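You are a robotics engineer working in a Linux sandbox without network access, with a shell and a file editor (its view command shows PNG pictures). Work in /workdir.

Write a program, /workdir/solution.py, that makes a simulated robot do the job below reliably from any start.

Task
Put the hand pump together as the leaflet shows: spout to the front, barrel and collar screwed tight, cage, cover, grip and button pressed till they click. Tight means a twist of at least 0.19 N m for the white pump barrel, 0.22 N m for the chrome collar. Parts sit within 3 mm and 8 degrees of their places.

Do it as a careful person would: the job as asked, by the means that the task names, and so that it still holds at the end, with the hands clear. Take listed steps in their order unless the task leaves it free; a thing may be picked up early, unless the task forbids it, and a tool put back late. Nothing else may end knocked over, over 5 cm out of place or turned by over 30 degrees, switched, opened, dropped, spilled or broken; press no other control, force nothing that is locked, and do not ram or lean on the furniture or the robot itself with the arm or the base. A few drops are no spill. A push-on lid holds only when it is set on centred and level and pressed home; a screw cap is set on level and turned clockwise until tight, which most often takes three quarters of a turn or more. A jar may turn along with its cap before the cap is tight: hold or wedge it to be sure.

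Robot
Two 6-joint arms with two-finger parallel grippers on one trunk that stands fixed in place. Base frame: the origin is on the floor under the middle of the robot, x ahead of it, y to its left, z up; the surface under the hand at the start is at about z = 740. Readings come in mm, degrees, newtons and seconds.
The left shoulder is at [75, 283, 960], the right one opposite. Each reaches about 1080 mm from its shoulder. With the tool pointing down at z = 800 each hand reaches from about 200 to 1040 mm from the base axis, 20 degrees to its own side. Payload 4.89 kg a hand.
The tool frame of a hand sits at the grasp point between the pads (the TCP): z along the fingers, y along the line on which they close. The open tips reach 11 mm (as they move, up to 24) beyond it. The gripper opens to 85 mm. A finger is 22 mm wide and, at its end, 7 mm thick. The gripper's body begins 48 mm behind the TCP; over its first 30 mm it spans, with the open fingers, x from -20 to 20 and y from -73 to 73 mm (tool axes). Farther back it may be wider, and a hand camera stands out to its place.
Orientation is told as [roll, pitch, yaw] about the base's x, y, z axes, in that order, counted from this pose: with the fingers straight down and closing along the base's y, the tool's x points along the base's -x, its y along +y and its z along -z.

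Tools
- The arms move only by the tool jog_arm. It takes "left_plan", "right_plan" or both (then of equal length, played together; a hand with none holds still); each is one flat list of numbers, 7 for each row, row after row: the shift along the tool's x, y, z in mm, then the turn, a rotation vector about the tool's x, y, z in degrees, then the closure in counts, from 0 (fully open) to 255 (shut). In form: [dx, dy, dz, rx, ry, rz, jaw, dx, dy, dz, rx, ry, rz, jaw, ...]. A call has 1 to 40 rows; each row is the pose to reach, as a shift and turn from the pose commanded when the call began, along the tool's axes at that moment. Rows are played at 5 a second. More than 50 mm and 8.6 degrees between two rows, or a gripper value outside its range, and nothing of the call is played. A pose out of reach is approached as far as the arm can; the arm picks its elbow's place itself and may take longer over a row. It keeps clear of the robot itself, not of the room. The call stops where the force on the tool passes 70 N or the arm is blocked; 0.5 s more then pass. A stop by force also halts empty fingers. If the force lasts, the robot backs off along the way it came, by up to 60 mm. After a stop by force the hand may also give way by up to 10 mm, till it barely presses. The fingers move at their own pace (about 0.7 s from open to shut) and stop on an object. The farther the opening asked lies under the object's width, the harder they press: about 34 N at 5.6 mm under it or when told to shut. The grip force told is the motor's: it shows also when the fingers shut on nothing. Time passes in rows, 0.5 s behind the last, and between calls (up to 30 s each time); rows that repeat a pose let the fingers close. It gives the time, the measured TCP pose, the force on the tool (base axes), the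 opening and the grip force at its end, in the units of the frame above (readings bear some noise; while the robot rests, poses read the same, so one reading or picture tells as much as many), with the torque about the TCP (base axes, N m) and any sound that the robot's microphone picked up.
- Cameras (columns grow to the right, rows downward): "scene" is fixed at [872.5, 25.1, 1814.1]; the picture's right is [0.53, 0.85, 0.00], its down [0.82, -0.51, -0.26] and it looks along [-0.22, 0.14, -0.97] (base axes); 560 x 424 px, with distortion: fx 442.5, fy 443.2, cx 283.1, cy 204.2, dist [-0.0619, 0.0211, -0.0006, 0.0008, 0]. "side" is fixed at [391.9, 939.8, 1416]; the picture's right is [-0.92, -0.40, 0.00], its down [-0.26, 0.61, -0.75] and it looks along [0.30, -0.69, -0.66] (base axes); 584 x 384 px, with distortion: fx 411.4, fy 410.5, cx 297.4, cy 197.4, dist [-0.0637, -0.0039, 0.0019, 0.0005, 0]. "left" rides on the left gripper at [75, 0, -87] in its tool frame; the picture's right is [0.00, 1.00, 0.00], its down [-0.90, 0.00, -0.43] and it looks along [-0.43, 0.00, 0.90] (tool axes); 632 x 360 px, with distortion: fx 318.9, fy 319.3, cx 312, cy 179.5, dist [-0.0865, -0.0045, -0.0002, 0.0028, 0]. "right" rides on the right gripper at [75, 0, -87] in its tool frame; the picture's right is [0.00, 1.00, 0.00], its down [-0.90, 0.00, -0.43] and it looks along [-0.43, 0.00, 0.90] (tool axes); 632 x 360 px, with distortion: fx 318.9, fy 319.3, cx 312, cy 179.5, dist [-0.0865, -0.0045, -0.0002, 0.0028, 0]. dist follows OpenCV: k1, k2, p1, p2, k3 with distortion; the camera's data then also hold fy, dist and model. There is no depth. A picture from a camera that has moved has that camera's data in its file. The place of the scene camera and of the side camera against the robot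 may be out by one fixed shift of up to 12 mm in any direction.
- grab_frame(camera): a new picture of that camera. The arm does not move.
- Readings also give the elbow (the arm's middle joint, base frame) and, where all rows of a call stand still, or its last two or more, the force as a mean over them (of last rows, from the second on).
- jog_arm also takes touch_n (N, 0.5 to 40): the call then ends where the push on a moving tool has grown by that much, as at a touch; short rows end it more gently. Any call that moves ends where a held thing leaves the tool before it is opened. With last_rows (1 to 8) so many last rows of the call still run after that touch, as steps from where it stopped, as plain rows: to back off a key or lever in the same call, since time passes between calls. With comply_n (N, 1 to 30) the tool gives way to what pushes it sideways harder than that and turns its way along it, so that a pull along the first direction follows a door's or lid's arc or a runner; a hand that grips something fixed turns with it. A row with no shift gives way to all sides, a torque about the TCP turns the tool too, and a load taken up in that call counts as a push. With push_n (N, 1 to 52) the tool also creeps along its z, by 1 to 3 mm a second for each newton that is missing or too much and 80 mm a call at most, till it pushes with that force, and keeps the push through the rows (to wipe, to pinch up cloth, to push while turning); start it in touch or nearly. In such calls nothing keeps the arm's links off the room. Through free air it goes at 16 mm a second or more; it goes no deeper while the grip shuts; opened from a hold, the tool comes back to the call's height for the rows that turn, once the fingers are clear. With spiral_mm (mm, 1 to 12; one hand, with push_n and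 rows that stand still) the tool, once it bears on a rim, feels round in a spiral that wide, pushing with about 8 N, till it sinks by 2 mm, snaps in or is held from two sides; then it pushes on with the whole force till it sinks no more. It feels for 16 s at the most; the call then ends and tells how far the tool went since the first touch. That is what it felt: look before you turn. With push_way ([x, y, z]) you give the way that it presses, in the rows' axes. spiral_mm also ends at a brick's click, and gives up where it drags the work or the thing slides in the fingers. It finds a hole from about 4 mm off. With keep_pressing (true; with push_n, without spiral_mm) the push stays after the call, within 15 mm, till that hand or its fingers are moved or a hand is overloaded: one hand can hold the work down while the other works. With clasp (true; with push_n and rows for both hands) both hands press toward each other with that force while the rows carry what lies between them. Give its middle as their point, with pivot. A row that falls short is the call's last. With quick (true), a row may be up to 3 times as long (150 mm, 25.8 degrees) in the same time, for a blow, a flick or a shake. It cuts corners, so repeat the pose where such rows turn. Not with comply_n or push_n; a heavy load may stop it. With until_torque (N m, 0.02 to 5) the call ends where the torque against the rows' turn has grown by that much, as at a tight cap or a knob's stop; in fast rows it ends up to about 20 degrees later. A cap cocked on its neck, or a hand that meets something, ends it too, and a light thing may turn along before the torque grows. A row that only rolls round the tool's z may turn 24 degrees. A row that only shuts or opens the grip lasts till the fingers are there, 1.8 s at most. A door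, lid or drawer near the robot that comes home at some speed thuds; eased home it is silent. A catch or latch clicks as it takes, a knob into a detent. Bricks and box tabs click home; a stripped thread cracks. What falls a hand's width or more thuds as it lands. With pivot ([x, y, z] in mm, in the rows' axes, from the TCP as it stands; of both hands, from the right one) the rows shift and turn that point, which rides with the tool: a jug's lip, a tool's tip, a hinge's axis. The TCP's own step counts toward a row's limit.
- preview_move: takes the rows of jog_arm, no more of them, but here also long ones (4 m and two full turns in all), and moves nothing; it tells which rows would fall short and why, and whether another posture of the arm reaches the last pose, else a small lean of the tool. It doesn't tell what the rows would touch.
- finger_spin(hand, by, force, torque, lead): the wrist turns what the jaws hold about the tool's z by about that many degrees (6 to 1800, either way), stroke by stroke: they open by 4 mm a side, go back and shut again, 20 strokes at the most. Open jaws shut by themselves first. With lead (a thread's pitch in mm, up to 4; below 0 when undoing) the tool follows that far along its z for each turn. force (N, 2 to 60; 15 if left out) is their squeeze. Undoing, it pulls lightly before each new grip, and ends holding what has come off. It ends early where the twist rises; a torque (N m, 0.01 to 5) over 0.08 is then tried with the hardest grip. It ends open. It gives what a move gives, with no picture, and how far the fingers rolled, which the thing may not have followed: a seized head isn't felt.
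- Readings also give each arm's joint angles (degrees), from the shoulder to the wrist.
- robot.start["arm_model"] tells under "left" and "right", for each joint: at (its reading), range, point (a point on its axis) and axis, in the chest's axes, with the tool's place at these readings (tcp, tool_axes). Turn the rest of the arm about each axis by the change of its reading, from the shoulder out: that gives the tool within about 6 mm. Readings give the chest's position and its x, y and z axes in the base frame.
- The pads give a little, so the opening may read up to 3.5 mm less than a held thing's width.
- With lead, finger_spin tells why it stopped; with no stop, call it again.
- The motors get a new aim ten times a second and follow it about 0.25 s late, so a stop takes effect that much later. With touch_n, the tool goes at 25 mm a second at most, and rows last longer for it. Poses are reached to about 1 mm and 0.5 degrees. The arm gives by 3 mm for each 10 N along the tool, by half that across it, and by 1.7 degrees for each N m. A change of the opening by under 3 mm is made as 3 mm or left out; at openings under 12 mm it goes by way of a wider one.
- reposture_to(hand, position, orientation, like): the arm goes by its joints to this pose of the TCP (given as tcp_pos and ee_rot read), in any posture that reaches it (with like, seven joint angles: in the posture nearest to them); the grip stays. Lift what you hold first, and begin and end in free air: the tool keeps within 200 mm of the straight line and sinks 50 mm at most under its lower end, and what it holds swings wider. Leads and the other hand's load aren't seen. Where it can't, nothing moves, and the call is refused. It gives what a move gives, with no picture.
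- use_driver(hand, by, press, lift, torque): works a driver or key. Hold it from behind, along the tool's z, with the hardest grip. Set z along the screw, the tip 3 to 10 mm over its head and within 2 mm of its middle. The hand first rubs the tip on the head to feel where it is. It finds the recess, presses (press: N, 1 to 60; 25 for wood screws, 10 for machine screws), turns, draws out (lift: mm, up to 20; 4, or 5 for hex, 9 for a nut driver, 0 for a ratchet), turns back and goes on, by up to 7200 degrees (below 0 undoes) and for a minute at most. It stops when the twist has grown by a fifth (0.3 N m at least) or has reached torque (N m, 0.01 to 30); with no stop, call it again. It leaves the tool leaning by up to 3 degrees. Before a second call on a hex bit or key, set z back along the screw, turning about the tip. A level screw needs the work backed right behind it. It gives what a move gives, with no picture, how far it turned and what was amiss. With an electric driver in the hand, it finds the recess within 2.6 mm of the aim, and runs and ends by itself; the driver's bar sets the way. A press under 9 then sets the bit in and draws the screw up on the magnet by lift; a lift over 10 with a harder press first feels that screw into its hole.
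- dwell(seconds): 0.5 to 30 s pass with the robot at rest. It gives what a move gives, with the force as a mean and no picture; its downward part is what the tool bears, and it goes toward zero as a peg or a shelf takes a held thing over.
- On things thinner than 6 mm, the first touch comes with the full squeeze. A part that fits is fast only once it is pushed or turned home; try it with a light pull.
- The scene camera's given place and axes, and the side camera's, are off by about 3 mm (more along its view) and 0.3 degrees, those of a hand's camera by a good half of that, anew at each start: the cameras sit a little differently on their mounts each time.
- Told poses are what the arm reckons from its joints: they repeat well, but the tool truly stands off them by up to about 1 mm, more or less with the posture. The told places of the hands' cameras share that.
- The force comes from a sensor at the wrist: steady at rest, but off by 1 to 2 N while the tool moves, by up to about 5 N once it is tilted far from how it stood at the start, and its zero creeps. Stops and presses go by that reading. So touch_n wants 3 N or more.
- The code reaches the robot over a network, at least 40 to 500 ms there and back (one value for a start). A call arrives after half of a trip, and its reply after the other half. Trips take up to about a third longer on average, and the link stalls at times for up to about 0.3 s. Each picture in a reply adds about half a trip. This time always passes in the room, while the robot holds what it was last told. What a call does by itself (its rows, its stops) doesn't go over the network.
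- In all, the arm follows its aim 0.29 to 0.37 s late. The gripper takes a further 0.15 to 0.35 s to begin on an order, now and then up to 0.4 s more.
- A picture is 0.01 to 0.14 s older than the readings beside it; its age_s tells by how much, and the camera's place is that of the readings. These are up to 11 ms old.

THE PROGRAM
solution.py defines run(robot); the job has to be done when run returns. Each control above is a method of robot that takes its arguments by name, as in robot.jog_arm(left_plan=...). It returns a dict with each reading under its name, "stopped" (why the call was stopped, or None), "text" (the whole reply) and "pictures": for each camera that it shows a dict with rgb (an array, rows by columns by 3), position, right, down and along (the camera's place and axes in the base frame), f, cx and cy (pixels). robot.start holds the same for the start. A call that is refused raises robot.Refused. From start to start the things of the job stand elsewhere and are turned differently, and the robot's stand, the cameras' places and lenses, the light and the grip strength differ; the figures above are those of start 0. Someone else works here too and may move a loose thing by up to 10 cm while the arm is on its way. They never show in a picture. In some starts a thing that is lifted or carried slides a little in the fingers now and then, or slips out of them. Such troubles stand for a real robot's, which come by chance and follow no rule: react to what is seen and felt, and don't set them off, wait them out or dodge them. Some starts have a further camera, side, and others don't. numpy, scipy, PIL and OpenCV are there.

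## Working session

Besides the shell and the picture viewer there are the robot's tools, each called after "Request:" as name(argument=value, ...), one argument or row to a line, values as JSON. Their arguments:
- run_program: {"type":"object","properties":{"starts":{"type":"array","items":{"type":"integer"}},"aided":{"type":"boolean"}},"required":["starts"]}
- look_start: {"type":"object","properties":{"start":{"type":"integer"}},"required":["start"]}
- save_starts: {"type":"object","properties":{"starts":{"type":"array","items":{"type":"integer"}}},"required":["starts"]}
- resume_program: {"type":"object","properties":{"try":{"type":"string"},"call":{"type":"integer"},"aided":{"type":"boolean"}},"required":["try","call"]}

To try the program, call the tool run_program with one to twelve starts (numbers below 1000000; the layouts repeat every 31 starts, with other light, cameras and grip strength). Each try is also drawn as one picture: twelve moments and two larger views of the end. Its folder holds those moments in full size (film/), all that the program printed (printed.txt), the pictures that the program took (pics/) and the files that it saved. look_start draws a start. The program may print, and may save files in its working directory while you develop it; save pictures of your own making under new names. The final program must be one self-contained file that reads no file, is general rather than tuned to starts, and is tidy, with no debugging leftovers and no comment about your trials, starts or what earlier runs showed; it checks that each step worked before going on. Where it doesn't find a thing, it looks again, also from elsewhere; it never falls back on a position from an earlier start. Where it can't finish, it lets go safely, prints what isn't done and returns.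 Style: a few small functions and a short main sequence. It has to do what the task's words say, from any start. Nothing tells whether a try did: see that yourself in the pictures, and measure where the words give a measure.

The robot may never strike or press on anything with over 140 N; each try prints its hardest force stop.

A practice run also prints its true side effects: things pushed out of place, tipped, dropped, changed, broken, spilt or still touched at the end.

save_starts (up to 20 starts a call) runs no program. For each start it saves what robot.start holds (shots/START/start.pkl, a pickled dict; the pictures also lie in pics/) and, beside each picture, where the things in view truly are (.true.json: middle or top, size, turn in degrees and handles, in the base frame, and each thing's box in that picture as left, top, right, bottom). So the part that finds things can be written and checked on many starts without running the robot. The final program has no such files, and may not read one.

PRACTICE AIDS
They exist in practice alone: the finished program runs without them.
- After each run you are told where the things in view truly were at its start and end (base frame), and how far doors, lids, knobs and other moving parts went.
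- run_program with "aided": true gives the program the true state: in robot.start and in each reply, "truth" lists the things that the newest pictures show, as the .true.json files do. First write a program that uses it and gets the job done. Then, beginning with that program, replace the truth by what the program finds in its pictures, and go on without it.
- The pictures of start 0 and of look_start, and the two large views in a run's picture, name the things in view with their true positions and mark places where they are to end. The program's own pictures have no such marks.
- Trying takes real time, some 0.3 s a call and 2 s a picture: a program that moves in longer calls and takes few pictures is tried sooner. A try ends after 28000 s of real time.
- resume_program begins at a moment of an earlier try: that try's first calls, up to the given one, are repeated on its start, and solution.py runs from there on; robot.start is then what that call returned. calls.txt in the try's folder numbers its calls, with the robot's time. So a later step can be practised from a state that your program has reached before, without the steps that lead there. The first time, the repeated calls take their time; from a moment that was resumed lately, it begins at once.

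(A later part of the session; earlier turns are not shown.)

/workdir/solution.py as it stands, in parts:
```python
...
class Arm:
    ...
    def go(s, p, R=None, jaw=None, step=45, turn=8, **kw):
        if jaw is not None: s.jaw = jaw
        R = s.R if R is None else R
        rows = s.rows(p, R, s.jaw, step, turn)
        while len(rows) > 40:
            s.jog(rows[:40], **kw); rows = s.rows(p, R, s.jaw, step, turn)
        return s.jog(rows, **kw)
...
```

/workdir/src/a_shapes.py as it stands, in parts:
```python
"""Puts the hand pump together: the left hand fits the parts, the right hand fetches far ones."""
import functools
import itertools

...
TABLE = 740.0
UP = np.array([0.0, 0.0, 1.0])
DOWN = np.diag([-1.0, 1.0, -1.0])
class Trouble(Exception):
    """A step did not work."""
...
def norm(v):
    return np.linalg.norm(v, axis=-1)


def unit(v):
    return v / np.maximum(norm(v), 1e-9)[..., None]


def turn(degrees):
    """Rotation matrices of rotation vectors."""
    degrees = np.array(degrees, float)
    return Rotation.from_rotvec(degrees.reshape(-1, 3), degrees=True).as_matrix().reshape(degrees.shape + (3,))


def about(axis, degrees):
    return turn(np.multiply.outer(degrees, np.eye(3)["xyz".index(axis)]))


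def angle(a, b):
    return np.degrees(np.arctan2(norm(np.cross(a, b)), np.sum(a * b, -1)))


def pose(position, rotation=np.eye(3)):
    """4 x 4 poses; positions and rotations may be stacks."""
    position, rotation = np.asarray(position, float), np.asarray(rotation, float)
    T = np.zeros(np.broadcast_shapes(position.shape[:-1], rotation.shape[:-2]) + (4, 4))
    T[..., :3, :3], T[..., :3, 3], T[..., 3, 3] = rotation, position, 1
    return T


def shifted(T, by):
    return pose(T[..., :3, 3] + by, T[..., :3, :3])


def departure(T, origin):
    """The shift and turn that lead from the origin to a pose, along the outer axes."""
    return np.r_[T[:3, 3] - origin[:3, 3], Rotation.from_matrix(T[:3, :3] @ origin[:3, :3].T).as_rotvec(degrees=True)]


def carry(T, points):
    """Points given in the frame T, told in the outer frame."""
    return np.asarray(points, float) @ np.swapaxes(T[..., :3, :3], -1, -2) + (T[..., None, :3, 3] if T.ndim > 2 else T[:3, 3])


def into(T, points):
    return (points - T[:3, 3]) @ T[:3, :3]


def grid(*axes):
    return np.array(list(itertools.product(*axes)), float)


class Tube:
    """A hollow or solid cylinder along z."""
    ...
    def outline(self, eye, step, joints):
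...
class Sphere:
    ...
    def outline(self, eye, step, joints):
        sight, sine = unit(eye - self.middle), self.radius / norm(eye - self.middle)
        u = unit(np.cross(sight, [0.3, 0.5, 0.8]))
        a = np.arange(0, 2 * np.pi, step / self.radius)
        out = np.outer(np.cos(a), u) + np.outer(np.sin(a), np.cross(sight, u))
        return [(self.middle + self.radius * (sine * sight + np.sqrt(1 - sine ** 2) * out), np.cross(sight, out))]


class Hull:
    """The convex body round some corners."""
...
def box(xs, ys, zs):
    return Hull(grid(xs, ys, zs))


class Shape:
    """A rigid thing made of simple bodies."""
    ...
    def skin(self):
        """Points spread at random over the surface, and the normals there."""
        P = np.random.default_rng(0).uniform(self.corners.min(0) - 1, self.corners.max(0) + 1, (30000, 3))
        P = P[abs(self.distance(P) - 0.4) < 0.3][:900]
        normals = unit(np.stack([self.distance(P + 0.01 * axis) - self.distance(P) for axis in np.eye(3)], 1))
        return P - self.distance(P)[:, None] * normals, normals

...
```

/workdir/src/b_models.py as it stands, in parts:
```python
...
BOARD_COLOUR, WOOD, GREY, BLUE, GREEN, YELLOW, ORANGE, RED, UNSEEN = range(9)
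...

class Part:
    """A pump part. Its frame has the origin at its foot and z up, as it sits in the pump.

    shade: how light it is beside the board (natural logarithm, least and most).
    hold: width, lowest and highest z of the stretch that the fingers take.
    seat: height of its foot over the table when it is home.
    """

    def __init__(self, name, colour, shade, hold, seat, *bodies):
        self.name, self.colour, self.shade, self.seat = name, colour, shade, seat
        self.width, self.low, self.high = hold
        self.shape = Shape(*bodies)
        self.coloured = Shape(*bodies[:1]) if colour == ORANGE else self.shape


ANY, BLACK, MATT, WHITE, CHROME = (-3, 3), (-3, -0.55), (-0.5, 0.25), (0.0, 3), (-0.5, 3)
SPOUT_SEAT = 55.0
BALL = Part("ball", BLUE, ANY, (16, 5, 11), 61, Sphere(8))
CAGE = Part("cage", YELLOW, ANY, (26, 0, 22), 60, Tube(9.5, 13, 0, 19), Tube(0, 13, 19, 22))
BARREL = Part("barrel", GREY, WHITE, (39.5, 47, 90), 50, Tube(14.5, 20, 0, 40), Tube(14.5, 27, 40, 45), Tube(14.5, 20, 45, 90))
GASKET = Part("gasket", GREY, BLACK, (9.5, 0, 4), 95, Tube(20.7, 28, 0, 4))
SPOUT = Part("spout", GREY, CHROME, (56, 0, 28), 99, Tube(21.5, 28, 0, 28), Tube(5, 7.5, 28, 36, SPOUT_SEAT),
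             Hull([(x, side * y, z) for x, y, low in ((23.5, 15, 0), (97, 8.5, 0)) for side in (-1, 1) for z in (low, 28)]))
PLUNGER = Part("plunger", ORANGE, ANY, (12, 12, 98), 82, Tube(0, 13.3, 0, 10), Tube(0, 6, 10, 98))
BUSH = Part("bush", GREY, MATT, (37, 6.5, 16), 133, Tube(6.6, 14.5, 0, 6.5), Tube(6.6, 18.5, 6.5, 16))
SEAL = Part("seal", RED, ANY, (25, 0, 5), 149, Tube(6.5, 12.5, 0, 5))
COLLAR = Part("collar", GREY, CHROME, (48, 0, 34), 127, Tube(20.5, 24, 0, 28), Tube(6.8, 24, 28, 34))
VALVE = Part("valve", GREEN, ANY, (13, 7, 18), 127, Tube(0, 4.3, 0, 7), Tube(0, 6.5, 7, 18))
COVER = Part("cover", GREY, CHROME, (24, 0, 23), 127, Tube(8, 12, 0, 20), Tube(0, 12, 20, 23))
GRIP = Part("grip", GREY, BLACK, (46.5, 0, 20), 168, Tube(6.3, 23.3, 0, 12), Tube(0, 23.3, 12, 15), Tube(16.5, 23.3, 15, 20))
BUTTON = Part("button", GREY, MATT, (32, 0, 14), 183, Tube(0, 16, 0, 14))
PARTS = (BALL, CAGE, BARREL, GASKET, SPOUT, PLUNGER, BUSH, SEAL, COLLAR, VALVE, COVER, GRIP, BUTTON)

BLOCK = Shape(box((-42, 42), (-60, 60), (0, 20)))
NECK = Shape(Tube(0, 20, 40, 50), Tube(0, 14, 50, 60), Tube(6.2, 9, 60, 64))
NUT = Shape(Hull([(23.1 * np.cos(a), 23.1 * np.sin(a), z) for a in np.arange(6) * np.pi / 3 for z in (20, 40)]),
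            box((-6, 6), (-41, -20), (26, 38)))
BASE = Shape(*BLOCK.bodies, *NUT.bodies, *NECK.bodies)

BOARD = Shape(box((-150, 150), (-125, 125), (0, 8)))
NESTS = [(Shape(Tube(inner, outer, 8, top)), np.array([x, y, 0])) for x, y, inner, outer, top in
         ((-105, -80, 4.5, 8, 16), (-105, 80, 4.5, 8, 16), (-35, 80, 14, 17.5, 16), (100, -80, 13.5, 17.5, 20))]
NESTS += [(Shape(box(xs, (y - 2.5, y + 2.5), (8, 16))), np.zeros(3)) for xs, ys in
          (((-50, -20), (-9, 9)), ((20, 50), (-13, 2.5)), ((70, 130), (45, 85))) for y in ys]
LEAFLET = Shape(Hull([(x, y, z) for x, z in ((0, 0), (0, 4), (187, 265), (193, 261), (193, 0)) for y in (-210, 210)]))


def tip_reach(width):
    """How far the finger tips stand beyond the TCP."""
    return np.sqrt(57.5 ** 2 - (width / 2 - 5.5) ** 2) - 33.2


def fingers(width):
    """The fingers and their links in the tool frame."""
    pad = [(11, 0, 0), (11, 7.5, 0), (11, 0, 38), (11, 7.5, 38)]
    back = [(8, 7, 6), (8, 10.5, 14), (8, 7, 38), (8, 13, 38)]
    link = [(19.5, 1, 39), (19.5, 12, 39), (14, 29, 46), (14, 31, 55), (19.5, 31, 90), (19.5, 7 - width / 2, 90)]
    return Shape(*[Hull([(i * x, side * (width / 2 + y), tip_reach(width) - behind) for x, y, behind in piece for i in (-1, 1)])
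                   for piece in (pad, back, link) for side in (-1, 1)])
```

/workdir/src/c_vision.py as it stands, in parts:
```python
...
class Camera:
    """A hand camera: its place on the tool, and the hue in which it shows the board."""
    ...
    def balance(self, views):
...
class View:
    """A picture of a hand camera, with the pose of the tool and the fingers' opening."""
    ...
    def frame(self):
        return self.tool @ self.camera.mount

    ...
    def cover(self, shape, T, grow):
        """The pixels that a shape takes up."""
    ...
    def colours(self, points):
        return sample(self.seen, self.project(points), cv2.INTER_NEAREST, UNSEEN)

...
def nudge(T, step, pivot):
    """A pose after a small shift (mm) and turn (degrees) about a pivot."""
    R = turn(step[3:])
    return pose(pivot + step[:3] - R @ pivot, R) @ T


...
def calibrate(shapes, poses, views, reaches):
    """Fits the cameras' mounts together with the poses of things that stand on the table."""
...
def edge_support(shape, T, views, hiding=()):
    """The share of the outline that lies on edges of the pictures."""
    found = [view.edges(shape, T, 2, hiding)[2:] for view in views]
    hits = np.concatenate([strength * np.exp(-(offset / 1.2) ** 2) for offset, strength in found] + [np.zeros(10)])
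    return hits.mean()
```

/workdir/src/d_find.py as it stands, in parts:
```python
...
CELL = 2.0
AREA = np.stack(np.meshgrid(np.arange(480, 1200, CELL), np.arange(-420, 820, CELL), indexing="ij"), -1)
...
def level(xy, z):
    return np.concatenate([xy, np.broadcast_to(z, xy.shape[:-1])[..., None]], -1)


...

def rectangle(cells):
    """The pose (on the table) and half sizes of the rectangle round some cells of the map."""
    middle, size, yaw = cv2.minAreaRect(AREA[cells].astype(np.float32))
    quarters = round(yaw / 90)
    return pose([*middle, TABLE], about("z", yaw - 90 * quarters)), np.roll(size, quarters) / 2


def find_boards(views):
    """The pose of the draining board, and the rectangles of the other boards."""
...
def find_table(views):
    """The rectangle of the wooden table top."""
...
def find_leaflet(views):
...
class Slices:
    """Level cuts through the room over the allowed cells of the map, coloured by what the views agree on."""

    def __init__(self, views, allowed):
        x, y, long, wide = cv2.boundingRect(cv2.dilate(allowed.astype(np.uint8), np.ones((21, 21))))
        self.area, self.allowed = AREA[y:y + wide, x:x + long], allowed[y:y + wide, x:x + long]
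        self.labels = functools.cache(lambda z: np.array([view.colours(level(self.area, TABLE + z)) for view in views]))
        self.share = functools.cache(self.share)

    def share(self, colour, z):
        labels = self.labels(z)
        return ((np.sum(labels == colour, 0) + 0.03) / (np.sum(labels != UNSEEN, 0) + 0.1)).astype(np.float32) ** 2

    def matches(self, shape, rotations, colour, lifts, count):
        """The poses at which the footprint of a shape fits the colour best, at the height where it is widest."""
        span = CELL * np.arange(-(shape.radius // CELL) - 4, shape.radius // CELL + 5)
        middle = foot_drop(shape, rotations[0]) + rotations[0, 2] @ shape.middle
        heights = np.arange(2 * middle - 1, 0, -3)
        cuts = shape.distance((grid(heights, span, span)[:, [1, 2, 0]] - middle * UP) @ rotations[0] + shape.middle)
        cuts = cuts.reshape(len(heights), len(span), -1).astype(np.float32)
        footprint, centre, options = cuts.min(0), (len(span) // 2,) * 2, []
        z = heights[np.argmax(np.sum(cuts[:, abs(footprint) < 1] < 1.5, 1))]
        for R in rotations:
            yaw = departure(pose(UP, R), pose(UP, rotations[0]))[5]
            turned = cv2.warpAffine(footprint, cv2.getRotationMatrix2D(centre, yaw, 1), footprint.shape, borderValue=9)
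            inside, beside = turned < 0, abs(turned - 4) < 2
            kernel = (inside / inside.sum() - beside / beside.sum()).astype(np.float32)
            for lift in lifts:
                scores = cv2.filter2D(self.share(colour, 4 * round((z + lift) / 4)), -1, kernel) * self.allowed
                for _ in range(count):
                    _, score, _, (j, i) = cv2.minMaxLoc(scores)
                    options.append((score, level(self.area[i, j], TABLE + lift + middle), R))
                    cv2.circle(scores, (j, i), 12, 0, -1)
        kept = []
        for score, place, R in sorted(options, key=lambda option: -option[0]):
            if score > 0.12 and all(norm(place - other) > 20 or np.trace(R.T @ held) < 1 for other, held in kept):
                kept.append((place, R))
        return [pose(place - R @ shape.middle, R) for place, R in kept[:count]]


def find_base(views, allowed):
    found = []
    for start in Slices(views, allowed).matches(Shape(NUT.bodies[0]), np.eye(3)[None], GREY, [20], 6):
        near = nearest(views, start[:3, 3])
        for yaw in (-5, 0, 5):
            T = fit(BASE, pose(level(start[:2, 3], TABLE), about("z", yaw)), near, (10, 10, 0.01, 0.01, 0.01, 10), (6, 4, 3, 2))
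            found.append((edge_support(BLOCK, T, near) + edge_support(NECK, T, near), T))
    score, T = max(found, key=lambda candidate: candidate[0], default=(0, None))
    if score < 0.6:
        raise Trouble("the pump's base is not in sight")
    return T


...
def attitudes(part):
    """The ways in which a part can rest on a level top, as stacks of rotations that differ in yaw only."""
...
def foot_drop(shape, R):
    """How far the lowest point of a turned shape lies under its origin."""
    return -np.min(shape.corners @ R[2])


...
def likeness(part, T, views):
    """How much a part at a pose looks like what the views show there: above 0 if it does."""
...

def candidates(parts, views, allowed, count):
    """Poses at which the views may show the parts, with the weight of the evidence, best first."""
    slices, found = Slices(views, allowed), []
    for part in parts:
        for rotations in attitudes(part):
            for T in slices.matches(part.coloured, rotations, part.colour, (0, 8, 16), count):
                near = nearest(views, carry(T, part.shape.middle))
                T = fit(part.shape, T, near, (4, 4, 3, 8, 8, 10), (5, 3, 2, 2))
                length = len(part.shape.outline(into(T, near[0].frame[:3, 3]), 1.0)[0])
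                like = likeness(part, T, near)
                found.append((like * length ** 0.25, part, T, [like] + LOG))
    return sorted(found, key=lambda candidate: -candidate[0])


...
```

```bash
cd /workdir/src; python3 - <<'E'
s=open('b_models.py').read()
i=s.index('class Part:');j=s.index('BLOCK = ')
s=s[:i]+'''ANY, BLACK, MATT, WHITE, CHROME = (-3, 3), (-3, -0.55), (-0.5, 0.25), (0.0, 3), (-0.5, 3)
SPOUT_SEAT = 55.0


@dataclasses.dataclass(eq=False)
class Part:
    """A pump part. Its frame has the origin at its foot and z up, as it sits in the pump."""

    name: str
    colour: int
    shade: tuple  # how light it is beside the board (natural logarithm, least and most)
    shape: Shape
    width: float  # the opening of the fingers that hold it
    hold: tuple  # lowest and highest z of the stretch that they may take
    tips: float  # z of their tips while it is fitted
    seat: float  # height of its foot over the table when it is home
    proud: float  # how much higher it may stand when it is let go
    straddle: float = 0  # the opening of the fingers that push it home
    twist: float = 0  # N m, if it is screwed on
    clicks: bool = False

    def __post_init__(self):
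        self.coloured = Shape(self.shape.bodies[0]) if self.colour == ORANGE else self.shape
        self.thin = self.shape.height < 6


BALL = Part("ball", BLUE, ANY, Shape(Sphere(8)), 16, (7, 9), 4.3, 61, 2.5)
CAGE = Part("cage", YELLOW, ANY, Shape(Tube(9.5, 13, 0, 19), Tube(0, 13, 19, 22)), 26, (1, 22), 6, 60, 3, clicks=True)
BARREL = Part("barrel", GREY, WHITE, Shape(Tube(14.5, 20, 0, 40), Tube(14.5, 27, 40, 45), Tube(14.5, 20, 45, 90)),
              39.5, (47, 90), 62, 50, 8, straddle=26, twist=0.42)
GASKET = Part("gasket", GREY, BLACK, Shape(Tube(20.7, 28, 0, 4)), 9.5, (0, 4), 0.4, 95, 48, straddle=44)
SPOUT = Part("spout", GREY, CHROME, Shape(Tube(21.5, 28, 0, 28), Tube(5, 7.5, 28, 36, SPOUT_SEAT),
                                          Hull([(x, i * y, z) for x, y in ((23.5, 15), (97, 8.5)) for i in (-1, 1) for z in (0, 28)])),
             56, (0, 28), 10, 99, 3, straddle=44)
PLUNGER = Part("plunger", ORANGE, ANY, Shape(Tube(0, 13.3, 0, 10), Tube(0, 6, 10, 98)), 12, (30, 98), 72, 82, 3)
BUSH = Part("bush", GREY, MATT, Shape(Tube(6.6, 14.5, 0, 6.5), Tube(6.6, 18.5, 6.5, 16)), 36.7, (6.5, 16), 8.8, 133, 9, straddle=16)
SEAL = Part("seal", RED, ANY, Shape(Tube(6.5, 12.5, 0, 5)), 25, (0, 5), 0.4, 149, 33, straddle=15)
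COLLAR = Part("collar", GREY, CHROME, Shape(Tube(20.5, 24, 0, 28), Tube(6.8, 24, 28, 34)), 48, (0, 34), 14, 127, 8.5, straddle=20, twist=0.36)
VALVE = Part("valve", GREEN, ANY, Shape(Tube(0, 4.3, 0, 7), Tube(0, 6.5, 7, 18)), 13, (7, 18), 9.5, 127, 7)
COVER = Part("cover", GREY, CHROME, Shape(Tube(8, 12, 0, 20), Tube(0, 12, 20, 23)), 24, (0, 23), 9, 127, 4, clicks=True)
GRIP = Part("grip", GREY, BLACK, Shape(Tube(6.3, 23.3, 0, 12), Tube(0, 23.3, 12, 15), Tube(16.5, 23.3, 15, 20)),
            46.5, (0, 20), 5, 168, 5, clicks=True)
BUTTON = Part("button", GREY, MATT, Shape(Tube(0, 16, 0, 14)), 32, (0, 14), 7, 183, 3, clicks=True)
PARTS = (BALL, CAGE, BARREL, GASKET, SPOUT, PLUNGER, BUSH, SEAL, COLLAR, VALVE, COVER, GRIP, BUTTON)

'''+s[j:]
open('b_models.py','w').write(s)
s=open('a_shapes.py').read()
s=s.replace("import functools\n","import dataclasses\nimport functools\n")
s=s.replace('''def departure(''','''def backed(T, by):
    """A tool pose drawn back along the fingers."""
    return shifted(T, -by * T[..., :3, 2])


def tilt(T):
    return angle(T[..., :3, 2], UP)


def departure(''')
open('a_shapes.py','w').write(s)

s=open('d_find.py').read()
s=s.replace('''    """Level cuts through the room over the allowed cells of the map, coloured by what the views agree on."""

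    def __init__(self, views, allowed):
        x, y, long, wide = cv2.boundingRect(cv2.dilate(allowed.astype(np.uint8), np.ones((21, 21))))
        self.area, self.allowed = AREA[y:y + wide, x:x + long], allowed[y:y + wide, x:x + long]
''','''    """Level cuts through the room, coloured by what the views agree on; rests maps a height to the cells searched there."""

    def __init__(self, views, rests):
        x, y, long, wide = cv2.boundingRect(grown(np.any(list(rests.values()), 0), 50).astype(np.uint8))
        window = np.s_[y:y + wide, x:x + long]
        self.area, self.rests = AREA[window], {lift: cells[window] for lift, cells in rests.items() if cells.any()}
''')
s=s.replace("def matches(self, shape, rotations, colour, lifts, count):","def matches(self, shape, rotations, colour, count):")
s=s.replace("for lift in lifts:","for lift, cells in self.rests.items():").replace("kernel) * self.allowed","kernel) * cells")
s=s.replace("Slices(views, allowed).matches(Shape(NUT.bodies[0]), np.eye(3)[None], GREY, [20], 6)","Slices(views, {20: allowed}).matches(Shape(NUT.bodies[0]), np.eye(3)[None], GREY, 6)")
s=s.replace('''def rectangle(''','''def depth(mask):
    """How far each cell lies inside a region of the map."""
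    return CELL * cv2.distanceTransform(mask.astype(np.uint8), cv2.DIST_L2, 5)


def grown(mask, by):
    return depth(~mask) <= by


def rectangle(''')
i=s.index('def candidates(')
s=s[:i]+'''def candidates(parts, views, rests, count):
    """Poses at which the views may show the parts, with the weight of the evidence, best first."""
    slices, found = Slices(views, rests), []
    for part in parts:
        for rotations in attitudes(part):
            for T in slices.matches(part.coloured, rotations, part.colour, count):
                near = nearest(views, carry(T, part.shape.middle))
                T = fit(part.shape, T, near, (4, 4, 2, 10, 10, 10), (7, 5, 3, 2, 2))
                length = len(part.shape.outline(into(T, near[0].frame[:3, 3]), 1.0)[0])
                found.append((likeness(part, T, near) * length ** 0.25 + 0.1 * (tilt(T) < 45), part, T))
    return sorted(found, key=lambda candidate: -candidate[0])


def overlap(part, T, other, U):
    return other.shape.distance(into(U, carry(T, part.shape.skin[0]))).min() < -2


def assign(found):
    """Gives each part its best pose that no better candidate has taken."""
    chosen = {}
    for score, part, T in found:
        if score > 0.6 and part not in chosen and not any(overlap(part, T, *other) for other in chosen.items()):
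            chosen[part] = T
    return chosen


def settle(part, T, views):
    """Refines the pose of a part, and sets it flat where it is nearly so."""
    T = fit(part.shape, T, views, (3, 3, 3, 10, 10, 10), (4, 3, 2, 2))
    if np.radians(tilt(T)) * part.shape.radius > 2.5 + 0.02 * part.shape.radius:
        return T
    T = nudge(T, np.r_[0, 0, 0, np.degrees(np.cross(T[:3, 2], UP)), 0], carry(T, part.shape.middle))
    T = fit(part.shape, T, views, (2, 2, 2, 0.001, 0.001, 3), (3, 2))
    gap = (T[2, 3] - TABLE + 4) % 8 - 4
    return shifted(T, -gap * UP) if abs(gap) < 2 and T[2, 3] < TABLE + 19 else T
'''
open('d_find.py','w').write(s)
E
cat > e_room.py <<'E'


# ---------------------------------------------------------------- the room

class Room:
    """What stands where."""

    def __init__(self):
        self.base = self.leaflet = self.table = self.tops = None
        self.fixtures, self.parts, self.fitted = [], {}, []

    def furnish(self, views):
        """Finds the table and what stands on it besides the pump's parts."""
        board, others = find_boards(views)
        table, half = find_table(views)
        self.leaflet = find_leaflet(views)
        self.table = np.all(abs(into(table, level(AREA, TABLE))[..., :2]) < half + 2, -1)
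        self.fixtures = [(Shape(box((half[0] + 5, half[0] + 200), (-900, 900), (0, 900))), table), (LEAFLET, self.leaflet)]
        for T, (x, y) in others:
            self.table &= (AREA[..., 1] - T[1, 3]) * np.sign(board[1, 3] - T[1, 3]) > y + 3
            self.fixtures.append((Shape(box((-x, x), (-y, y), (0, 8)), box((20 - x, x - 20), (20 - y, y - 20), (8, 55))), T))
        if self.base is None:
            self.base, board = calibrate([BASE, BOARD], [find_base(views, self.table), board], views, (4, 3, 2, 2))
        self.fixtures += [(BOARD, board)] + [(shape, board @ pose(at)) for shape, at in NESTS]
        self.tops = 8 * sum(self.distance(level(AREA, TABLE + z), 1, PARTS) < 0 for z in (6, 14))

    def hide(self, view):
        """Leaves the leaflet and the pump out of a view's colours."""
        if self.base is not None:
            pump = [(NUT, self.base), (NECK, self.base)] + [(part.shape, self.parts[part]) for part in self.fitted]
            for shape, T in [(LEAFLET, self.leaflet)] + pump:
                view.seen[view.cover(shape, T, 3)] = UNSEEN
        return view

    def distance(self, P, horizon, without=()):
        """How far points are from the nearest thing, up to a horizon."""
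        flat = P.reshape(-1, 3)
        nearest, low, high = np.minimum(flat[:, 2] - TABLE, horizon), flat.min(0), flat.max(0)
        things = self.fixtures + [(BASE, self.base)] * (self.base is not None)
        for shape, T in things + [(part.shape, T) for part, T in self.parts.items() if part not in without]:
            corners = carry(T, shape.corners)
            least, most = corners.min(0) - horizon - 1, corners.max(0) + horizon + 1
            if np.all(least < high) and np.all(most > low):
                near = np.all((flat > least) & (flat < most), 1)
                nearest[near] = np.minimum(nearest[near], shape.distance(into(T, flat[near])))
        return nearest.reshape(P.shape[:-1])

    def search(self, parts, views, region, count):
        """The poses of those of the parts that the views show in a region, off the places of the others."""
        region = region & self.table
        for other, T in self.parts.items():
            if other not in parts:
                region[region] = other.shape.distance(into(T, level(AREA[region], carry(T, other.shape.middle)[2]))) > 2
        rests = {lift: region & grown(self.tops == lift, 12) for lift in (0, 8, 16)}
        return assign(candidates(parts, views, rests, count)) if region.any() else {}

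    def home(self, part):
        """The pose of a part in the finished pump."""
        T = shifted(self.base, part.seat * UP)
        if part in (VALVE, COVER):
            T[:2, 3] = carry(self.parts[SPOUT], [SPOUT_SEAT, 0, 0])[:2]
        return T @ pose([0, 0, 0], about("z", 180.0 * (part is SPOUT)))

    def entry(self, part):
        """The height of the top of the pump over which a part has to go."""
        home = self.home(part)
        under = [other for other in self.fitted if norm(self.parts[other][:2, 3] - home[:2, 3]) < 10]
        return max([self.parts[other][2, 3] + other.shape.height for other in under] + [home[2, 3] + 8])

    def spots(self, part, arms):
        """Free level places that the arms reach, for setting a part down, best first."""
        taken = np.any([self.distance(level(AREA, TABLE + self.tops + z), 1, [part]) < 0.9 for z in (2, 12, 24)], 0)
        free = np.maximum(*[depth(self.table & ~taken & (self.tops == lift)) for lift in (0, 8)])
        worth = np.minimum(free - 0.6 * part.shape.radius, 45) - 1e3 * (free < 0.6 * part.shape.radius + 8)
        for arm in arms:
            worth -= np.abs(norm(AREA - arm.pan[:2]) - 680) ** 2 / 1200 + 1e3 * (norm(AREA - arm.pan[:2]) > 880)
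        worth += np.minimum(self.distance(level(AREA, TABLE + 90), 90, [part]), 90) / 4
        found = []
        while len(found) < 6 and worth.max() > -500:
            cell = np.unravel_index(worth.argmax(), worth.shape)
            found.append(level(AREA[cell], TABLE + self.tops[cell]))
            worth[norm(AREA - AREA[cell]) < 35] = -1e3
        return np.reshape(found, (-1, 3))
E
cat > f_arm.py <<'E'


# ---------------------------------------------------------------- the arms

OPEN = 85.0
HAND = np.array([(0, 0, -88, 44), (0, 0, -135, 45), (0, 0, -185, 48), (75, 0, -87, 32), (45, 0, -112, 32)], float)


@functools.cache
def finger_points(width):
    bodies = fingers(width).bodies
    return np.vstack([b.corners for b in bodies]
                     + [line for k, b in enumerate(bodies) for line, _ in b.outline(None, 5 if k < 2 else 18, ())])


class Arm:
    """An arm: aim is the pose it was told, tool the pose it reads, and load the part it holds with its pose in the tool."""

    def __init__(self, robot, side, room):
        self.robot, self.side, self.room, self.camera = robot, side, room, Camera()
        self.sign = 1 if side == "left" else -1
        self.pan = np.array([60.0, 420.0 * self.sign, robot.start["chest position"][2]])
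        self.rest = pose([520, 540 * self.sign, 1060], DOWN)
        self.opening, self.load, self.clicked, self.other = OPEN, None, False, None
        self.read(robot.start)
        self.aim = self.tool

    def read(self, reply):
        rotation = Rotation.from_euler("xyz", reply[self.side + "_ee_rot"], degrees=True).as_matrix()
        self.tool = pose(reply[self.side + "_tcp_pos"], rotation @ DOWN)
        self.width, self.force = reply[self.side + "_grip_width"], np.array(reply[self.side + "_contact_force"])
        self.stopped, self.text = reply["stopped"] or "", reply["text"]
        self.clicked |= any(word in self.text.partition("heard:")[2].partition("\n")[0] for word in ("snap", "click"))

    def wrist(self, position, axis):
        """The direction from which the last joint counts, and the places of the wrist's three joints."""
        last = position - 242 * axis
        x, y = np.moveaxis((last - self.pan)[..., :2], -1, 0)
        heading = np.arctan2(y, x) + self.sign * np.arcsin(np.minimum(134 / np.hypot(x, y), 1))
        side = np.stack([-np.sin(heading), np.cos(heading), 0 * heading], -1)
        zero = unit(np.cross(side, axis))
        return zero, np.stack([last, last + 99.7 * zero, last + 99.7 * zero + 134 * self.sign * side], -2)

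    def spin(self, T):
        """The angle of the last joint."""
        zero = self.wrist(T[..., :3, 3], T[..., :3, 2])[0]
        return np.degrees(np.arctan2(-np.sum(zero * T[..., :3, 1], -1), np.sum(zero * T[..., :3, 0], -1)))

    def reach(self, T):
        """How much reach is left at a pose; below 0 if the arm can't get there."""
        left = 812 - norm(self.wrist(T[..., :3, 3], T[..., :3, 2])[1][..., 2, :] - self.pan)
        return np.where((abs(self.spin(T)) < 169) & (tilt(T) > 123), left, -1)

    def clearance(self, T, width, without=(), horizon=8):
        """How far the hand, the wrist and the load stay from the room at a stack of poses."""
        points = finger_points(round(width))
        if self.load:
            part, held = self.load
            points, without = np.vstack([points, carry(held, part.shape.skin[0][:120])]), [part]
        balls = np.concatenate([carry(T, HAND[:, :3]), self.wrist(T[..., :3, 3], T[..., :3, 2])[1]], -2)
        body = self.room.distance(balls, 62 + horizon, without) - np.r_[HAND[:, 3], 55, 55, 62]
        return np.minimum(self.room.distance(carry(T, points), horizon, without).min(-1), body.min(-1))

    def leg(self, a, b, fineness=1):
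        """Poses a row apart from a to b, with the last joint turning the way that its range allows."""
        def between(t):
            position, axis = (np.outer(1 - t, a[:3, k]) + np.outer(t, b[:3, k]) for k in (3, 2))
            axis, spin = unit(axis), np.radians(np.interp(t, (0, 1), (self.spin(a), self.spin(b))))[:, None]
            zero = self.wrist(position, axis)[0]
            x = np.cos(spin) * zero + np.sin(spin) * np.cross(axis, zero)
            return pose(position, np.stack([x, np.cross(axis, x), axis], -1))

        rough = Rotation.from_matrix(between(np.linspace(0, 1, 13))[:, :3, :3])
        turned = 12 * np.degrees((rough[1:] * rough[:-1].inv()).magnitude().max())
        rows = int(max(norm(b[:3, 3] - a[:3, 3]) / 46, turned / 7.8)) + 1
        return between(np.linspace(0, 1, rows * fineness + 1)[1:])

    def raised(self, T, height, pull):
        """A pose lifted to a height and drawn in toward the shoulder, as far as asked or as its reach needs."""
        inward = unit((self.pan - T[:3, 3]) * [1, 1, 0])
        options = shifted(T, UP * max(height - T[2, 3], 0) + np.outer(np.arange(pull, 300, 10), inward))
        return options[np.argmax(self.reach(options) > 3)]

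    def route(self, goal, width):
        """The shortest way to a pose that keeps off the room: up, across and down."""
        hang = carry(self.load[1], self.load[0].shape.corners)[:, 2].max() if self.load else 0
        heights = TABLE + 115 + max(hang, 24) + np.arange(0, 220, 25)
        near = norm(goal[:2, 3] - self.aim[:2, 3]) < 45
        best, least = None, np.inf
        for height, pull in itertools.product([0] * bool(near) + list(heights), (0, 90)):
            keys = [self.aim, self.raised(self.aim, height, pull), self.raised(goal, height, pull), goal]
            path = np.concatenate([self.leg(a, b, 3) for a, b in itertools.pairwise(keys)])
            if len(path) < least and self.reach(path[6:]).min() >= 0:
                gaps = self.clearance(path, width, horizon=16)
                cost = len(path) + np.sum(np.maximum(15 - gaps, 0) ** 2) / 6
                if cost < least and gaps.min() > min(gaps[0], 1.5) - 0.5:
                    best, least = keys, cost
        if best is None:
            raise Trouble(f"there is no free way for the {self.side} arm")
        legs = [self.leg(a, b) for a, b in itertools.pairwise(best) if not np.allclose(a, b)]
        return np.concatenate([np.concatenate([leg, leg[-1:]]) for leg in legs] + [goal[None]])

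    def play(self, path, **options):
        """Runs through poses until they end or the robot stops."""
        while len(path):
            steps = np.linalg.inv(self.aim) @ path[:40]
            turns = Rotation.from_matrix(steps[:, :3, :3]).as_rotvec(degrees=True)
            count = max(1, np.argmin(np.append((norm(turns) < 170) & (norm(np.diff(turns, axis=0, prepend=0)) < 8.5), False)))
            rows = np.c_[steps[:count, :3, 3], turns[:count], np.full(count, np.clip((85.3 - self.opening) / 0.335, 0, 255))]
            self.read(self.robot.jog_arm(**{self.side + "_plan": rows.ravel().tolist()}, **options))
            self.follow(path[count - 1])
            if self.load and ("left the tool" in self.stopped or self.width < self.opening + 1.2):
                part, held = self.load
                self.room.parts[part], self.load = pose(level((self.tool @ held)[:2, 3], TABLE)), None
                raise Trouble(f"the {part.name} slipped out of the fingers")
            path = path[:0] if self.stopped else path[count:]

    def follow(self, goal):
        """Keeps track of the pose that the arm was told, which its readings only scatter round."""
        if "row's line" in self.stopped:
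            way = unit(goal[:3, 3] - self.aim[:3, 3])
            goal = pose(self.aim[:3, 3] + way * (way @ (self.tool[:3, 3] - self.aim[:3, 3])), goal[:3, :3])
        off = departure(self.tool, goal)
        adrift = norm(off[:3]) > 2 or norm(off[3:]) > 2 or "now the measured" in self.stopped
        self.aim = self.tool if adrift else nudge(goal, off * (0 if self.stopped else 0.25), goal[:3, 3])

    def travel(self, goal, opening=None):
        """Goes to a pose through free air, once the other arm is out of the way."""
        if goal is not self.rest and norm(self.other.aim[:3, 3] - self.other.rest[:3, 3]) > 10:
            self.other.travel(self.other.rest)
        path = self.route(goal, max(self.width, opening or 0))
        self.opening = self.opening if opening is None else opening
        self.play(path)
        if self.stopped or norm(self.tool[:3, 3] - goal[:3, 3]) > 5:
            raise Trouble(f"the {self.side} arm did not get where it should: {self.stopped}")

    def slide(self, goal, touch=None, step=9.0):
        """Goes straight to a pose; with a touch force it feels its way, and slowly at the end."""
        way = departure(goal, self.aim)
        length = max(norm(way[:3]), 0.1)
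        marks = np.r_[0:8:2.5, 10:length:step] if touch else np.r_[0, 0:length:min(30, 7 * length / (norm(way[3:]) + 0.1))]
        path = np.array([nudge(self.aim, way * (1 - mark / length), self.aim[:3, 3]) for mark in marks[marks < length][::-1]])
        self.play(path, **({"touch_n": touch} if touch else {}))

    def grip(self, opening):
        self.opening = opening
        self.play(self.aim[None])

    def look(self):
        picture = self.robot.grab_frame(camera=self.side)["pictures"][self.side]
        return self.room.hide(View(picture, self.camera, self.tool, self.width))
E
cat > g_plan.py <<'E'


# ---------------------------------------------------------------- planning

HOVER, LIFT = 50.0, 35.0


def vantage(arm, point, part, views=(), back=70):
    """A tool pose from which the camera sees a point well, and otherwise than the views so far; None if there is none."""
    options = grid(range(0, 360, 15), (0, 12, 24, 36, 46), (back, back + 30, back + 70))
    R = turn(np.outer(options[:, 1], np.cross(unit((point - arm.pan) * [1, 1, 0]), UP))) @ about("z", options[:, 0]) @ DOWN
    T = pose(point - options[:, 2:] * R[:, :, 2], R)
    eyes = carry(T, CAMERA[None, :3, 3])[:, 0]
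    cost = abs(arm.spin(T) - arm.spin(arm.aim)) / 120 + abs(arm.spin(T)) / 300 + options[:, 1] / 30 + options[:, 2] / 50
    cost += np.maximum(angle(eyes - point, UP) - 35, 0) / 10
    for view in views:
        cost += np.maximum(32 - angle(eyes - point, view.frame[:3, 3] - point), 0) / 6
    sights = point + np.linspace(0.15, 0.8, 14)[:, None, None] * (eyes - point)
    cost += np.maximum(12 - arm.room.distance(sights, 12, [part]).min(0), 0) / 4
    cost[(arm.reach(T) < 8) | (arm.clearance(T, OPEN, horizon=20) < 18)] = np.inf
    return T[cost.argmin()] if cost.min() < np.inf else None


def grasp_poses(part, lean, height, aside, deep):
    """Tool poses in a part's frame that take its axis at a height, so far beside the pads' middle and behind their tips."""
    R = about("y", lean) @ DOWN
    point = np.outer(height, UP) + [0, 22.2 * (part is GASKET), 0]
    return pose(point - aside[:, None] * R[:, :, 0] + (deep - tip_reach(part.width))[:, None] * R[:, :, 2], R)


def fitting_grasps(part):
    """The grasps along its axis with which a part goes onto the pump, and their merits."""
    higher = np.array([0, 1.2, 2.5, 4, 7])
    higher = higher[part.tips + higher < part.hold[1] - 2]
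    return grasp_poses(part, 0 * higher, part.tips + higher, 0 * higher, 0 * higher), 1 - 0.1 * higher


@functools.cache
def moving_grasps(part):
    """Grasps from all sides that hold a part well enough to move it, and their merits."""
    low, high = part.hold
    heights = np.linspace(low, high, 2 + int((high - low) / 14) + 1)[1:-1]
    options = grid(np.arange(-180, 180, 7.5), heights, (-8, -4, 0, 4, 8), (0.5, 1.5, 2.5, 3.5, 4.5, 6, 8, 10, 13, 17))
    G = grasp_poses(part, *options.T)
    line = carry(np.linalg.inv(G), np.outer(np.linspace(low, high, 25)[1::2], UP) + [0, 22.2 * (part is GASKET), 0])
    inside = np.minimum(11 - abs(line[..., 0]), tip_reach(part.width) - line[..., 2])
    merit = np.minimum(np.clip(inside / 3.5, 0, 1).mean(1) * (high - low) / min(high - low, 14), 1)
    merit -= abs(options[:, 1] - part.shape.middle[2]) / 200 + abs(options[:, 2]) / 150
    G, merit = G[merit > 0.15], merit[merit > 0.15]
    free = part.shape.distance(carry(G, finger_points(round(part.width + 4))[::2])).min(1) > 0.5
    return G[free], merit[free]


def ease(arm, part, T, opening):
    """How easily the hand gets to a stack of poses and away again: 0 at best."""
    around = np.stack([T, backed(T, 3), backed(T, 20), backed(T, HOVER), shifted(T, LIFT * UP)])
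    reach = arm.reach(around).min(0)
    score = np.full(len(T), -np.inf)
    if np.any(reach > 6):
        T, around, reach, within = T[reach > 6], around[:, reach > 6], reach[reach > 6], reach > 6
        gaps = arm.clearance(around, opening, [part], 4)
        score[within] = np.where(gaps.min(0) < 0.1, -np.inf, -0.2 * np.maximum(3 - gaps[1:].min(0), 0))
        score[within] -= (180 - tilt(T)) / 120 + abs(arm.spin(T)) / 900 + np.maximum(25 - reach, 0) / 100
    return score


def opening_for(part):
    return part.width + 11


def plan(arm, part, grasps, places, worth):
    """The best way to take a part from where it lies to one of the places.

    Gives the grasp for taking it, the same grasp as it counts at the place (a round part may turn), and the place.
    """
    G, merit = grasps
    tips = grid((-11, 11), (-part.width / 2 - 7, part.width / 2 + 7), [tip_reach(part.width)])
    floor = places[0, 2, 3] - foot_drop(part.shape, places[0, :3, :3])
    if part is not SPOUT:
        usable = (tilt(places[0] @ G) > 124) & (carry(places[0] @ G, tips)[..., 2].min(1) > floor + 0.2)
        G, merit = G[usable], merit[usable]
    T, rolls = arm.room.parts[part], pose([0, 0, 0], about("z", np.arange(0, 360, 15.0)))
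    turned = (rolls[:, None] @ G).reshape(-1, 4, 4)
    there, tools = turned if part is SPOUT else np.tile(G, (len(rolls), 1, 1)), T @ turned
    merit = np.tile(merit, len(rolls))
    rough = merit - (360 - tilt(tools) - tilt(places[0] @ there)) / 120 + np.random.default_rng(0).uniform(0, 0.25, len(merit))
    rough[(arm.reach(tools) < 8) | (tilt(places[0] @ there) < 124)] = -np.inf
    rough[carry(tools, tips)[..., 2].min(1) < TABLE + arm.room.top(T)] = -np.inf
    order = np.argsort(-rough)[:np.sum(rough > -np.inf)]
    best = (-np.inf, None)
    for batch in np.split(order[:2400], range(300, min(len(order), 2400), 300)):
        if len(batch) and best[1] is None:
            score = merit[batch] + ease(arm, part, tools[batch], opening_for(part))
            score[part.shape.distance(carry(turned[batch], finger_points(round(opening_for(part))))).min(1) < 2.5] = -np.inf
            for k in np.argsort(-score)[:24]:
                if score[k] > best[0]:
                    total = score[k] + worth + ease(arm, part, places @ there[batch[k]], opening_for(part))
                    if total.max() > best[0]:
                        best = (total.max(), (turned[batch[k]], there[batch[k]], places[total.argmax()]))
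    return best


def resting_places(part, spots, upright, shoulder):
    """Stacks of poses for a part at the spots, upright or lying with its top toward a shoulder, and their worth."""
    yaws = np.arange(0, 360, 30.0) if upright else np.arange(-100, 101, 25.0)
    toward = np.degrees(np.arctan2(*(shoulder - spots)[:, 1::-1].T))
    worth = -np.add.outer(0.03 * np.arange(len(spots)), abs(yaws) / 300 * (not upright)).ravel()
    lying = {BARREL: 99.0, PLUNGER: 94.7}.get(part, 90.0)
    for R in [np.eye(3)] if upright else [about("y", lying), about("z", 180.0) @ about("y", -lying)]:
        turns = about("z", np.add.outer(toward, yaws)) @ R
        middle = spots[:, None] + UP * (foot_drop(part.shape, R) + R[2] @ part.shape.middle)
        yield pose(middle - turns @ part.shape.middle, turns).reshape(-1, 4, 4), worth


def plan_move(arms, part):
    """How to bring a part upright into the left arm's reach, or else a step nearer to that: arm, grasps and place."""
    for upright in (True, False):
        for arm in arms:
            if norm(arm.room.parts[part][:2, 3] - arm.pan[:2]) < 1120:
                spots = arm.room.spots(part, {arms[0], arm})
                options = [plan(arm, part, moving_grasps(part), *places)
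                           for places in resting_places(part, spots, upright, arms[0].pan) if len(spots)]
                yield from [(score - 2 * (not upright), arm, way) for score, way in options if way]
E
cat > h_job.py <<'E'


# ---------------------------------------------------------------- looking round

SURVEY = {"right": [(690, -100, 1080, 25.5), (690, -260, 1080, 25.5), (760, -260, 1060, 0), (760, -100, 1060, 0)],
          "left": [(690, y, 1080, 25.5) for y in (560, 400, 240, 80)] + [(725, 80, 1127, 0), (725, 240, 1127, 0)]}


def survey(arms, aside=0):
    """Looks over the whole table with both hand cameras and notes where the loose parts lie."""
    room, views = arms[0].room, []
    for arm in arms[::-1]:
        own = []
        for x, y, z, pitch in SURVEY[arm.side]:
            R = about("y", pitch) @ DOWN
            arm.travel(arm.raised(pose([x, y + aside, z] - R @ CAMERA[:3, 3], R), 0, 0), OPEN)
            own.append(arm.look())
        arm.camera.balance(own)
        views += own
    room.furnish(views)
    views = [room.hide(view) for view in views]
    room.parts = {part: room.parts[part] for part in room.fitted}
    for count in (3, 6):
        room.parts.update(room.search([part for part in PARTS if part not in room.parts], views, room.table, count))


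def find_axis(arm):
    """Looks at the base from all round, to fix the pump's axis and the camera's place on the hand."""
    room, views = arm.room, []
    for yaw, height in ((0, 120), (-70, 100), (-145, 130), (0, 170), (70, 130), (145, 100)):
        T = pose(room.base[:3, 3] + height * UP, about("z", yaw) @ DOWN)
        if arm.reach(T) > 0 and arm.clearance(T[None], OPEN, horizon=15)[0] > 12:
            arm.travel(T, OPEN)
            views.append(arm.look())
    room.base, = calibrate([BASE], [room.base], views, (6, 4, 3, 2, 2))
    if edge_support(NECK, room.base, views) < 0.25:
        raise Trouble("the pump's base does not show clearly")


def look_at(arms, part, back):
    """Two views of the place where a part was last seen."""
    point = carry(arms[0].room.parts[part], part.shape.middle)
    for arm in sorted(arms, key=lambda arm: norm(point[:2] - arm.pan[:2]) - 150 * arm.sign):
        views = []
        while len(views) < 2 and (T := vantage(arm, point, part, views, back)) is not None:
            arm.travel(T, OPEN)
            views.append(arm.look())
        if views:
            return point, views
    raise Trouble(f"no camera gets near the {part.name}")


def locate(arms, part):
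    """Finds a loose part afresh: near where it was, then farther round, then on the whole table."""
    room = arms[0].room
    for attempt in range(3):
        if part not in room.parts:
            survey(arms, (0, 60, -50)[attempt])
        for back, radius in ((70, 22), (150, 140), (70, 22)):
            if part in room.parts:
                point, views = look_at(arms, part, back)
                rivals = [other for other in PARTS if other.colour == part.colour and other not in room.fitted]
                found = room.search(rivals, views, norm(AREA - point[:2]) < radius + 0.2 * part.shape.radius, 2 + radius // 50)
                if part in found:
                    room.parts[part] = settle(part, found[part], views)
                    if back == 70:
                        return views
                elif back > 70:
                    break
        room.parts.pop(part, None)
    raise Trouble(f"the {part.name} is nowhere to be seen")


# ---------------------------------------------------------------- handling

def pick(arm, part, grasp, there, views):
    """Takes a part and lifts it; views are those that showed where it lies."""
    room, T = arm.room, arm.room.parts[part]
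    arm.travel(backed(T @ grasp, HOVER), opening_for(part))
    if views:
        view = arm.look()
        T = room.parts[part] = settle(part, T, [view] + [other for other in views if other.camera is view.camera])
        if likeness(part, T, [view]) < -0.1:
            raise Trouble(f"the {part.name} is no longer where it was")
    goal = T @ grasp
    arm.slide(backed(goal, 25))
    arm.slide(shifted(goal, -2 * part.thin * UP), touch=4)
    if norm(arm.tool[:3, 3] - goal[:3, 3]) > 3.5:
        raise Trouble(f"the fingers met something on their way to the {part.name}")
    arm.grip(max(part.width - 8, 0))
    if abs(arm.width - part.width + 2.5 * (part is SEAL)) > 2.5 + (part is SEAL):
        raise Trouble(f"the fingers did not get the {part.name}")
    off = departure(np.linalg.inv(arm.tool) @ T, np.linalg.inv(grasp)) * [part is not GASKET, 0, 1, 0, 1, 1]
    arm.load = part, nudge(np.linalg.inv(there), off, np.linalg.inv(there)[:3, 3])
    arm.slide(shifted(arm.aim, LIFT * UP))


def check_hold(arm):
    """Looks whether the part has slid in the fingers, and notes how it lies in them now."""
    (part, held), view = arm.load, arm.look()
    starts = [shifted(arm.tool @ held, -slid * UP) for slid in (0, 3, 6, 9)]
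    fits = [fit(part.shape, T, [view], (1, 0.3, 1.5, 0.5, 3, 1), (5, 4, 3, 2), arm.tool[:3, :3]) for T in starts]
    scores = [edge_support(part.shape, T, [view]) - 0.02 * k for k, T in enumerate(fits)]
    T = fits[np.argmax(scores)]
    if max(scores) > 0.4 and norm(carry(T, part.shape.corners) - carry(starts[0], part.shape.corners)).max() > 2:
        arm.load = part, np.linalg.inv(arm.tool) @ T


def tool_for(arm, place):
    return place @ np.linalg.inv(arm.load[1])


def release(arm):
    part, held = arm.load
    arm.room.parts[part], arm.load = arm.tool @ held, None
    arm.grip(opening_for(part) - 3)
    arm.slide(backed(arm.aim, HOVER - 10))


def set_down(arm, place):
    arm.travel(tool_for(arm, shifted(place, LIFT * UP)))
    check_hold(arm)
    arm.slide(tool_for(arm, shifted(place, 14 * UP)))
    arm.slide(tool_for(arm, shifted(place, -4 * UP)), touch=4)
    release(arm)


def landing(room, part):
    """The pose at which a part is let go. The gasket, held by its wall, is hooked over the barrel's top."""
    if part is not GASKET:
        return room.home(part)
    T = shifted(room.home(part), (room.entry(part) - room.home(part)[2, 3]) * UP)
    return nudge(T, np.r_[0, 0, 0, 6 * T[:3, 0]], carry(T, [0, 22.2, 0]))


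def fetch(arms, part):
    """Gets a part into the left hand, upright; if it lies amiss or too far off, it is moved first."""
    left, room = arms[0], arms[0].room
    for _ in range(6):
        views = [] if part in room.parts and room.parts[part][2, 3] > TABLE + 45 and tilt(room.parts[part]) < 3 else locate(arms, part)
        if tilt(room.parts[part]) < 1:
            way = plan(left, part, fitting_grasps(part), landing(room, part)[None], 0)[1]
            if way:
                return pick(left, part, *way[:2], views)
        arm, way = choose_move(arms, part)
        pick(arm, part, *way[:2], views)
        set_down(arm, way[2])
    raise Trouble(f"the {part.name} can't be brought upright")


def choose_move(arms, part):
    best = (-np.inf, None, None)
    for option in plan_move(arms, part):
        best = max(best, option, key=lambda o: o[0])
        if best[0] > 0:
            break
    if best[1] is None:
        raise Trouble(f"there is no way to take the {part.name}")
    return best[1:]


# ---------------------------------------------------------------- fitting

def seat(arm, part):
    """Lowers the held part onto the pump as far as it goes, and lets go of it."""
    room = arm.room
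    place = landing(room, part)
    over = room.entry(part) - place[2, 3] + 5 * (part is GASKET)
    arm.travel(tool_for(arm, shifted(place, (over + 22) * UP)))
    check_hold(arm)
    arm.slide(tool_for(arm, shifted(place, (over + 5) * UP)))
    arm.clicked = False

    def proud():
        return (arm.tool @ arm.load[1])[2, 3] - room.home(part)[2, 3] - part.proud

    for attempt in range(3):
        arm.slide(shifted(arm.aim, (tool_for(arm, place)[2, 3] - arm.aim[2, 3] - 3) * UP), touch=5, step=3.5)
        if proud() < 0:
            return
        arm.play(np.array([arm.aim] * 2), push_n=10, spiral_mm=3 + attempt)
    raise Trouble(f"the {part.name} does not go on")


def tighten(arm, part):
    """Screws the held part down until the twist is reached."""
    arm.room.parts[part], arm.load = arm.room.home(part), None
    for _ in range(3):
        arm.read(arm.robot.finger_spin(hand=arm.side, by=1500, force=30, torque=part.twist, lead=2))
        arm.aim, arm.opening = arm.tool, arm.width
        if "rose to the torque" in arm.stopped:
            return arm.slide(backed(arm.aim, HOVER - 10))
    raise Trouble(f"the {part.name} does not get tight")


def push_home(arm, part):
    """Pushes on a part with the finger tips, until it clicks if it should; tells how high it then stands over its place."""
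    home = arm.room.home(part)
    top = {GRIP: 15, SPOUT: 28}.get(part, part.shape.height)
    down = pose(home[:3, 3] + (top + tip_reach(part.straddle)) * UP, arm.room.base[:3, :3] @ DOWN)
    start = max(arm.room.entry(part) - home[2, 3] + 3, 10) if part.straddle else 10
    arm.travel(shifted(down, (start + 12) * UP), part.straddle)
    arm.slide(shifted(down, start * UP))
    arm.slide(shifted(down, -4 * UP), touch=7, step=3.5)
    for force in (22, 36, 50) if part.clicks else ():
        if not arm.clicked:
            arm.play(np.array([arm.aim] * 8), push_n=force)
            arm.slide(shifted(down, 6 * UP))
            arm.slide(shifted(down, -4 * UP), touch=7)
    height = arm.tool[2, 3] - down[2, 3]
    arm.slide(shifted(down, (start + 12) * UP))
    return height


def install(arms, part):
    """Fits one part and checks that it is home."""
    left, room = arms[0], arms[0].room
    fetch(arms, part)
    seat(left, part)
    if part.twist:
        tighten(left, part)
    else:
        release(left)
    room.parts[part] = room.home(part)
    height = push_home(left, part)
    if abs(height) > 2:
        room.parts[part] = shifted(room.home(part), height * UP)
        raise Trouble(f"the {part.name} stands {height:.1f} mm off its seat")
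    room.fitted.append(part)


def recover(arm):
    """Gets a hand away from where it is, and sets down what it holds."""
    if arm.load:
        part, held = arm.load
        arm.slide(shifted(arm.aim, HOVER * UP))
        spots = arm.room.spots(part, [arm])
        places, worth = next(resting_places(part, spots, True, arm.pan))
        load, arm.load = arm.load, None
        worth = worth + ease(arm, part, places @ np.linalg.inv(held), opening_for(part))
        arm.load = load
        set_down(arm, places[worth.argmax()])
    elif arm.clearance(arm.aim[None], arm.width, horizon=16)[0] < 15:
        arm.grip(min(max(arm.opening, arm.width) + 8, OPEN))
        arm.slide(backed(arm.aim, HOVER - 10))
E
cat > z_main.py <<'E'


def persist(arms, step, *what):
    """Tries a step again after trouble, a few times."""
    for _ in range(5):
        try:
            return step(*what)
        except Trouble as trouble:
            last = trouble
            print(trouble)
            for arm in arms:
                recover(arm)
    raise last


def run(robot):
    room = Room()
    left, right = arms = [Arm(robot, side, room) for side in ("left", "right")]
    left.other, right.other = right, left
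    try:
        persist(arms, survey, arms)
        persist(arms, find_axis, left)
        for part in PARTS:
            persist(arms, install, arms, part)
        print("The pump is put together.")
    except (Trouble, robot.Refused) as trouble:
        print(f"Stopped: {trouble}. Not done:", ", ".join(part.name for part in PARTS if part not in room.fitted))
    for arm in arms:
        arm.travel(arm.rest)
E
python3 - <<'E'
s=open('/workdir/src/e_room.py').read()
s=s.replace('''    def home(self''','''    def top(self, T):
        """The height over the table of the lowest top round a place."""
        return self.tops[norm(AREA - T[:2, 3]) < 40].min(initial=8)

    def home(self''')
open('/workdir/src/e_room.py','w').write(s)
E
cat > ../dev/build.py <<'E'
import sys,glob
s=''.join(open(f).read() for f in sorted(glob.glob('/workdir/src/*.py')))
for extra in sys.argv[1:]:
    s+='\n\n'+(open(f'/workdir/dev/{extra}.py').read() if '=' not in extra else extra+'\n')
open('/workdir/solution.py','w').write(s); compile(s,'solution.py','exec'); print(len(s.split('\n')),'lines')
E
```

```text
(no output)
```

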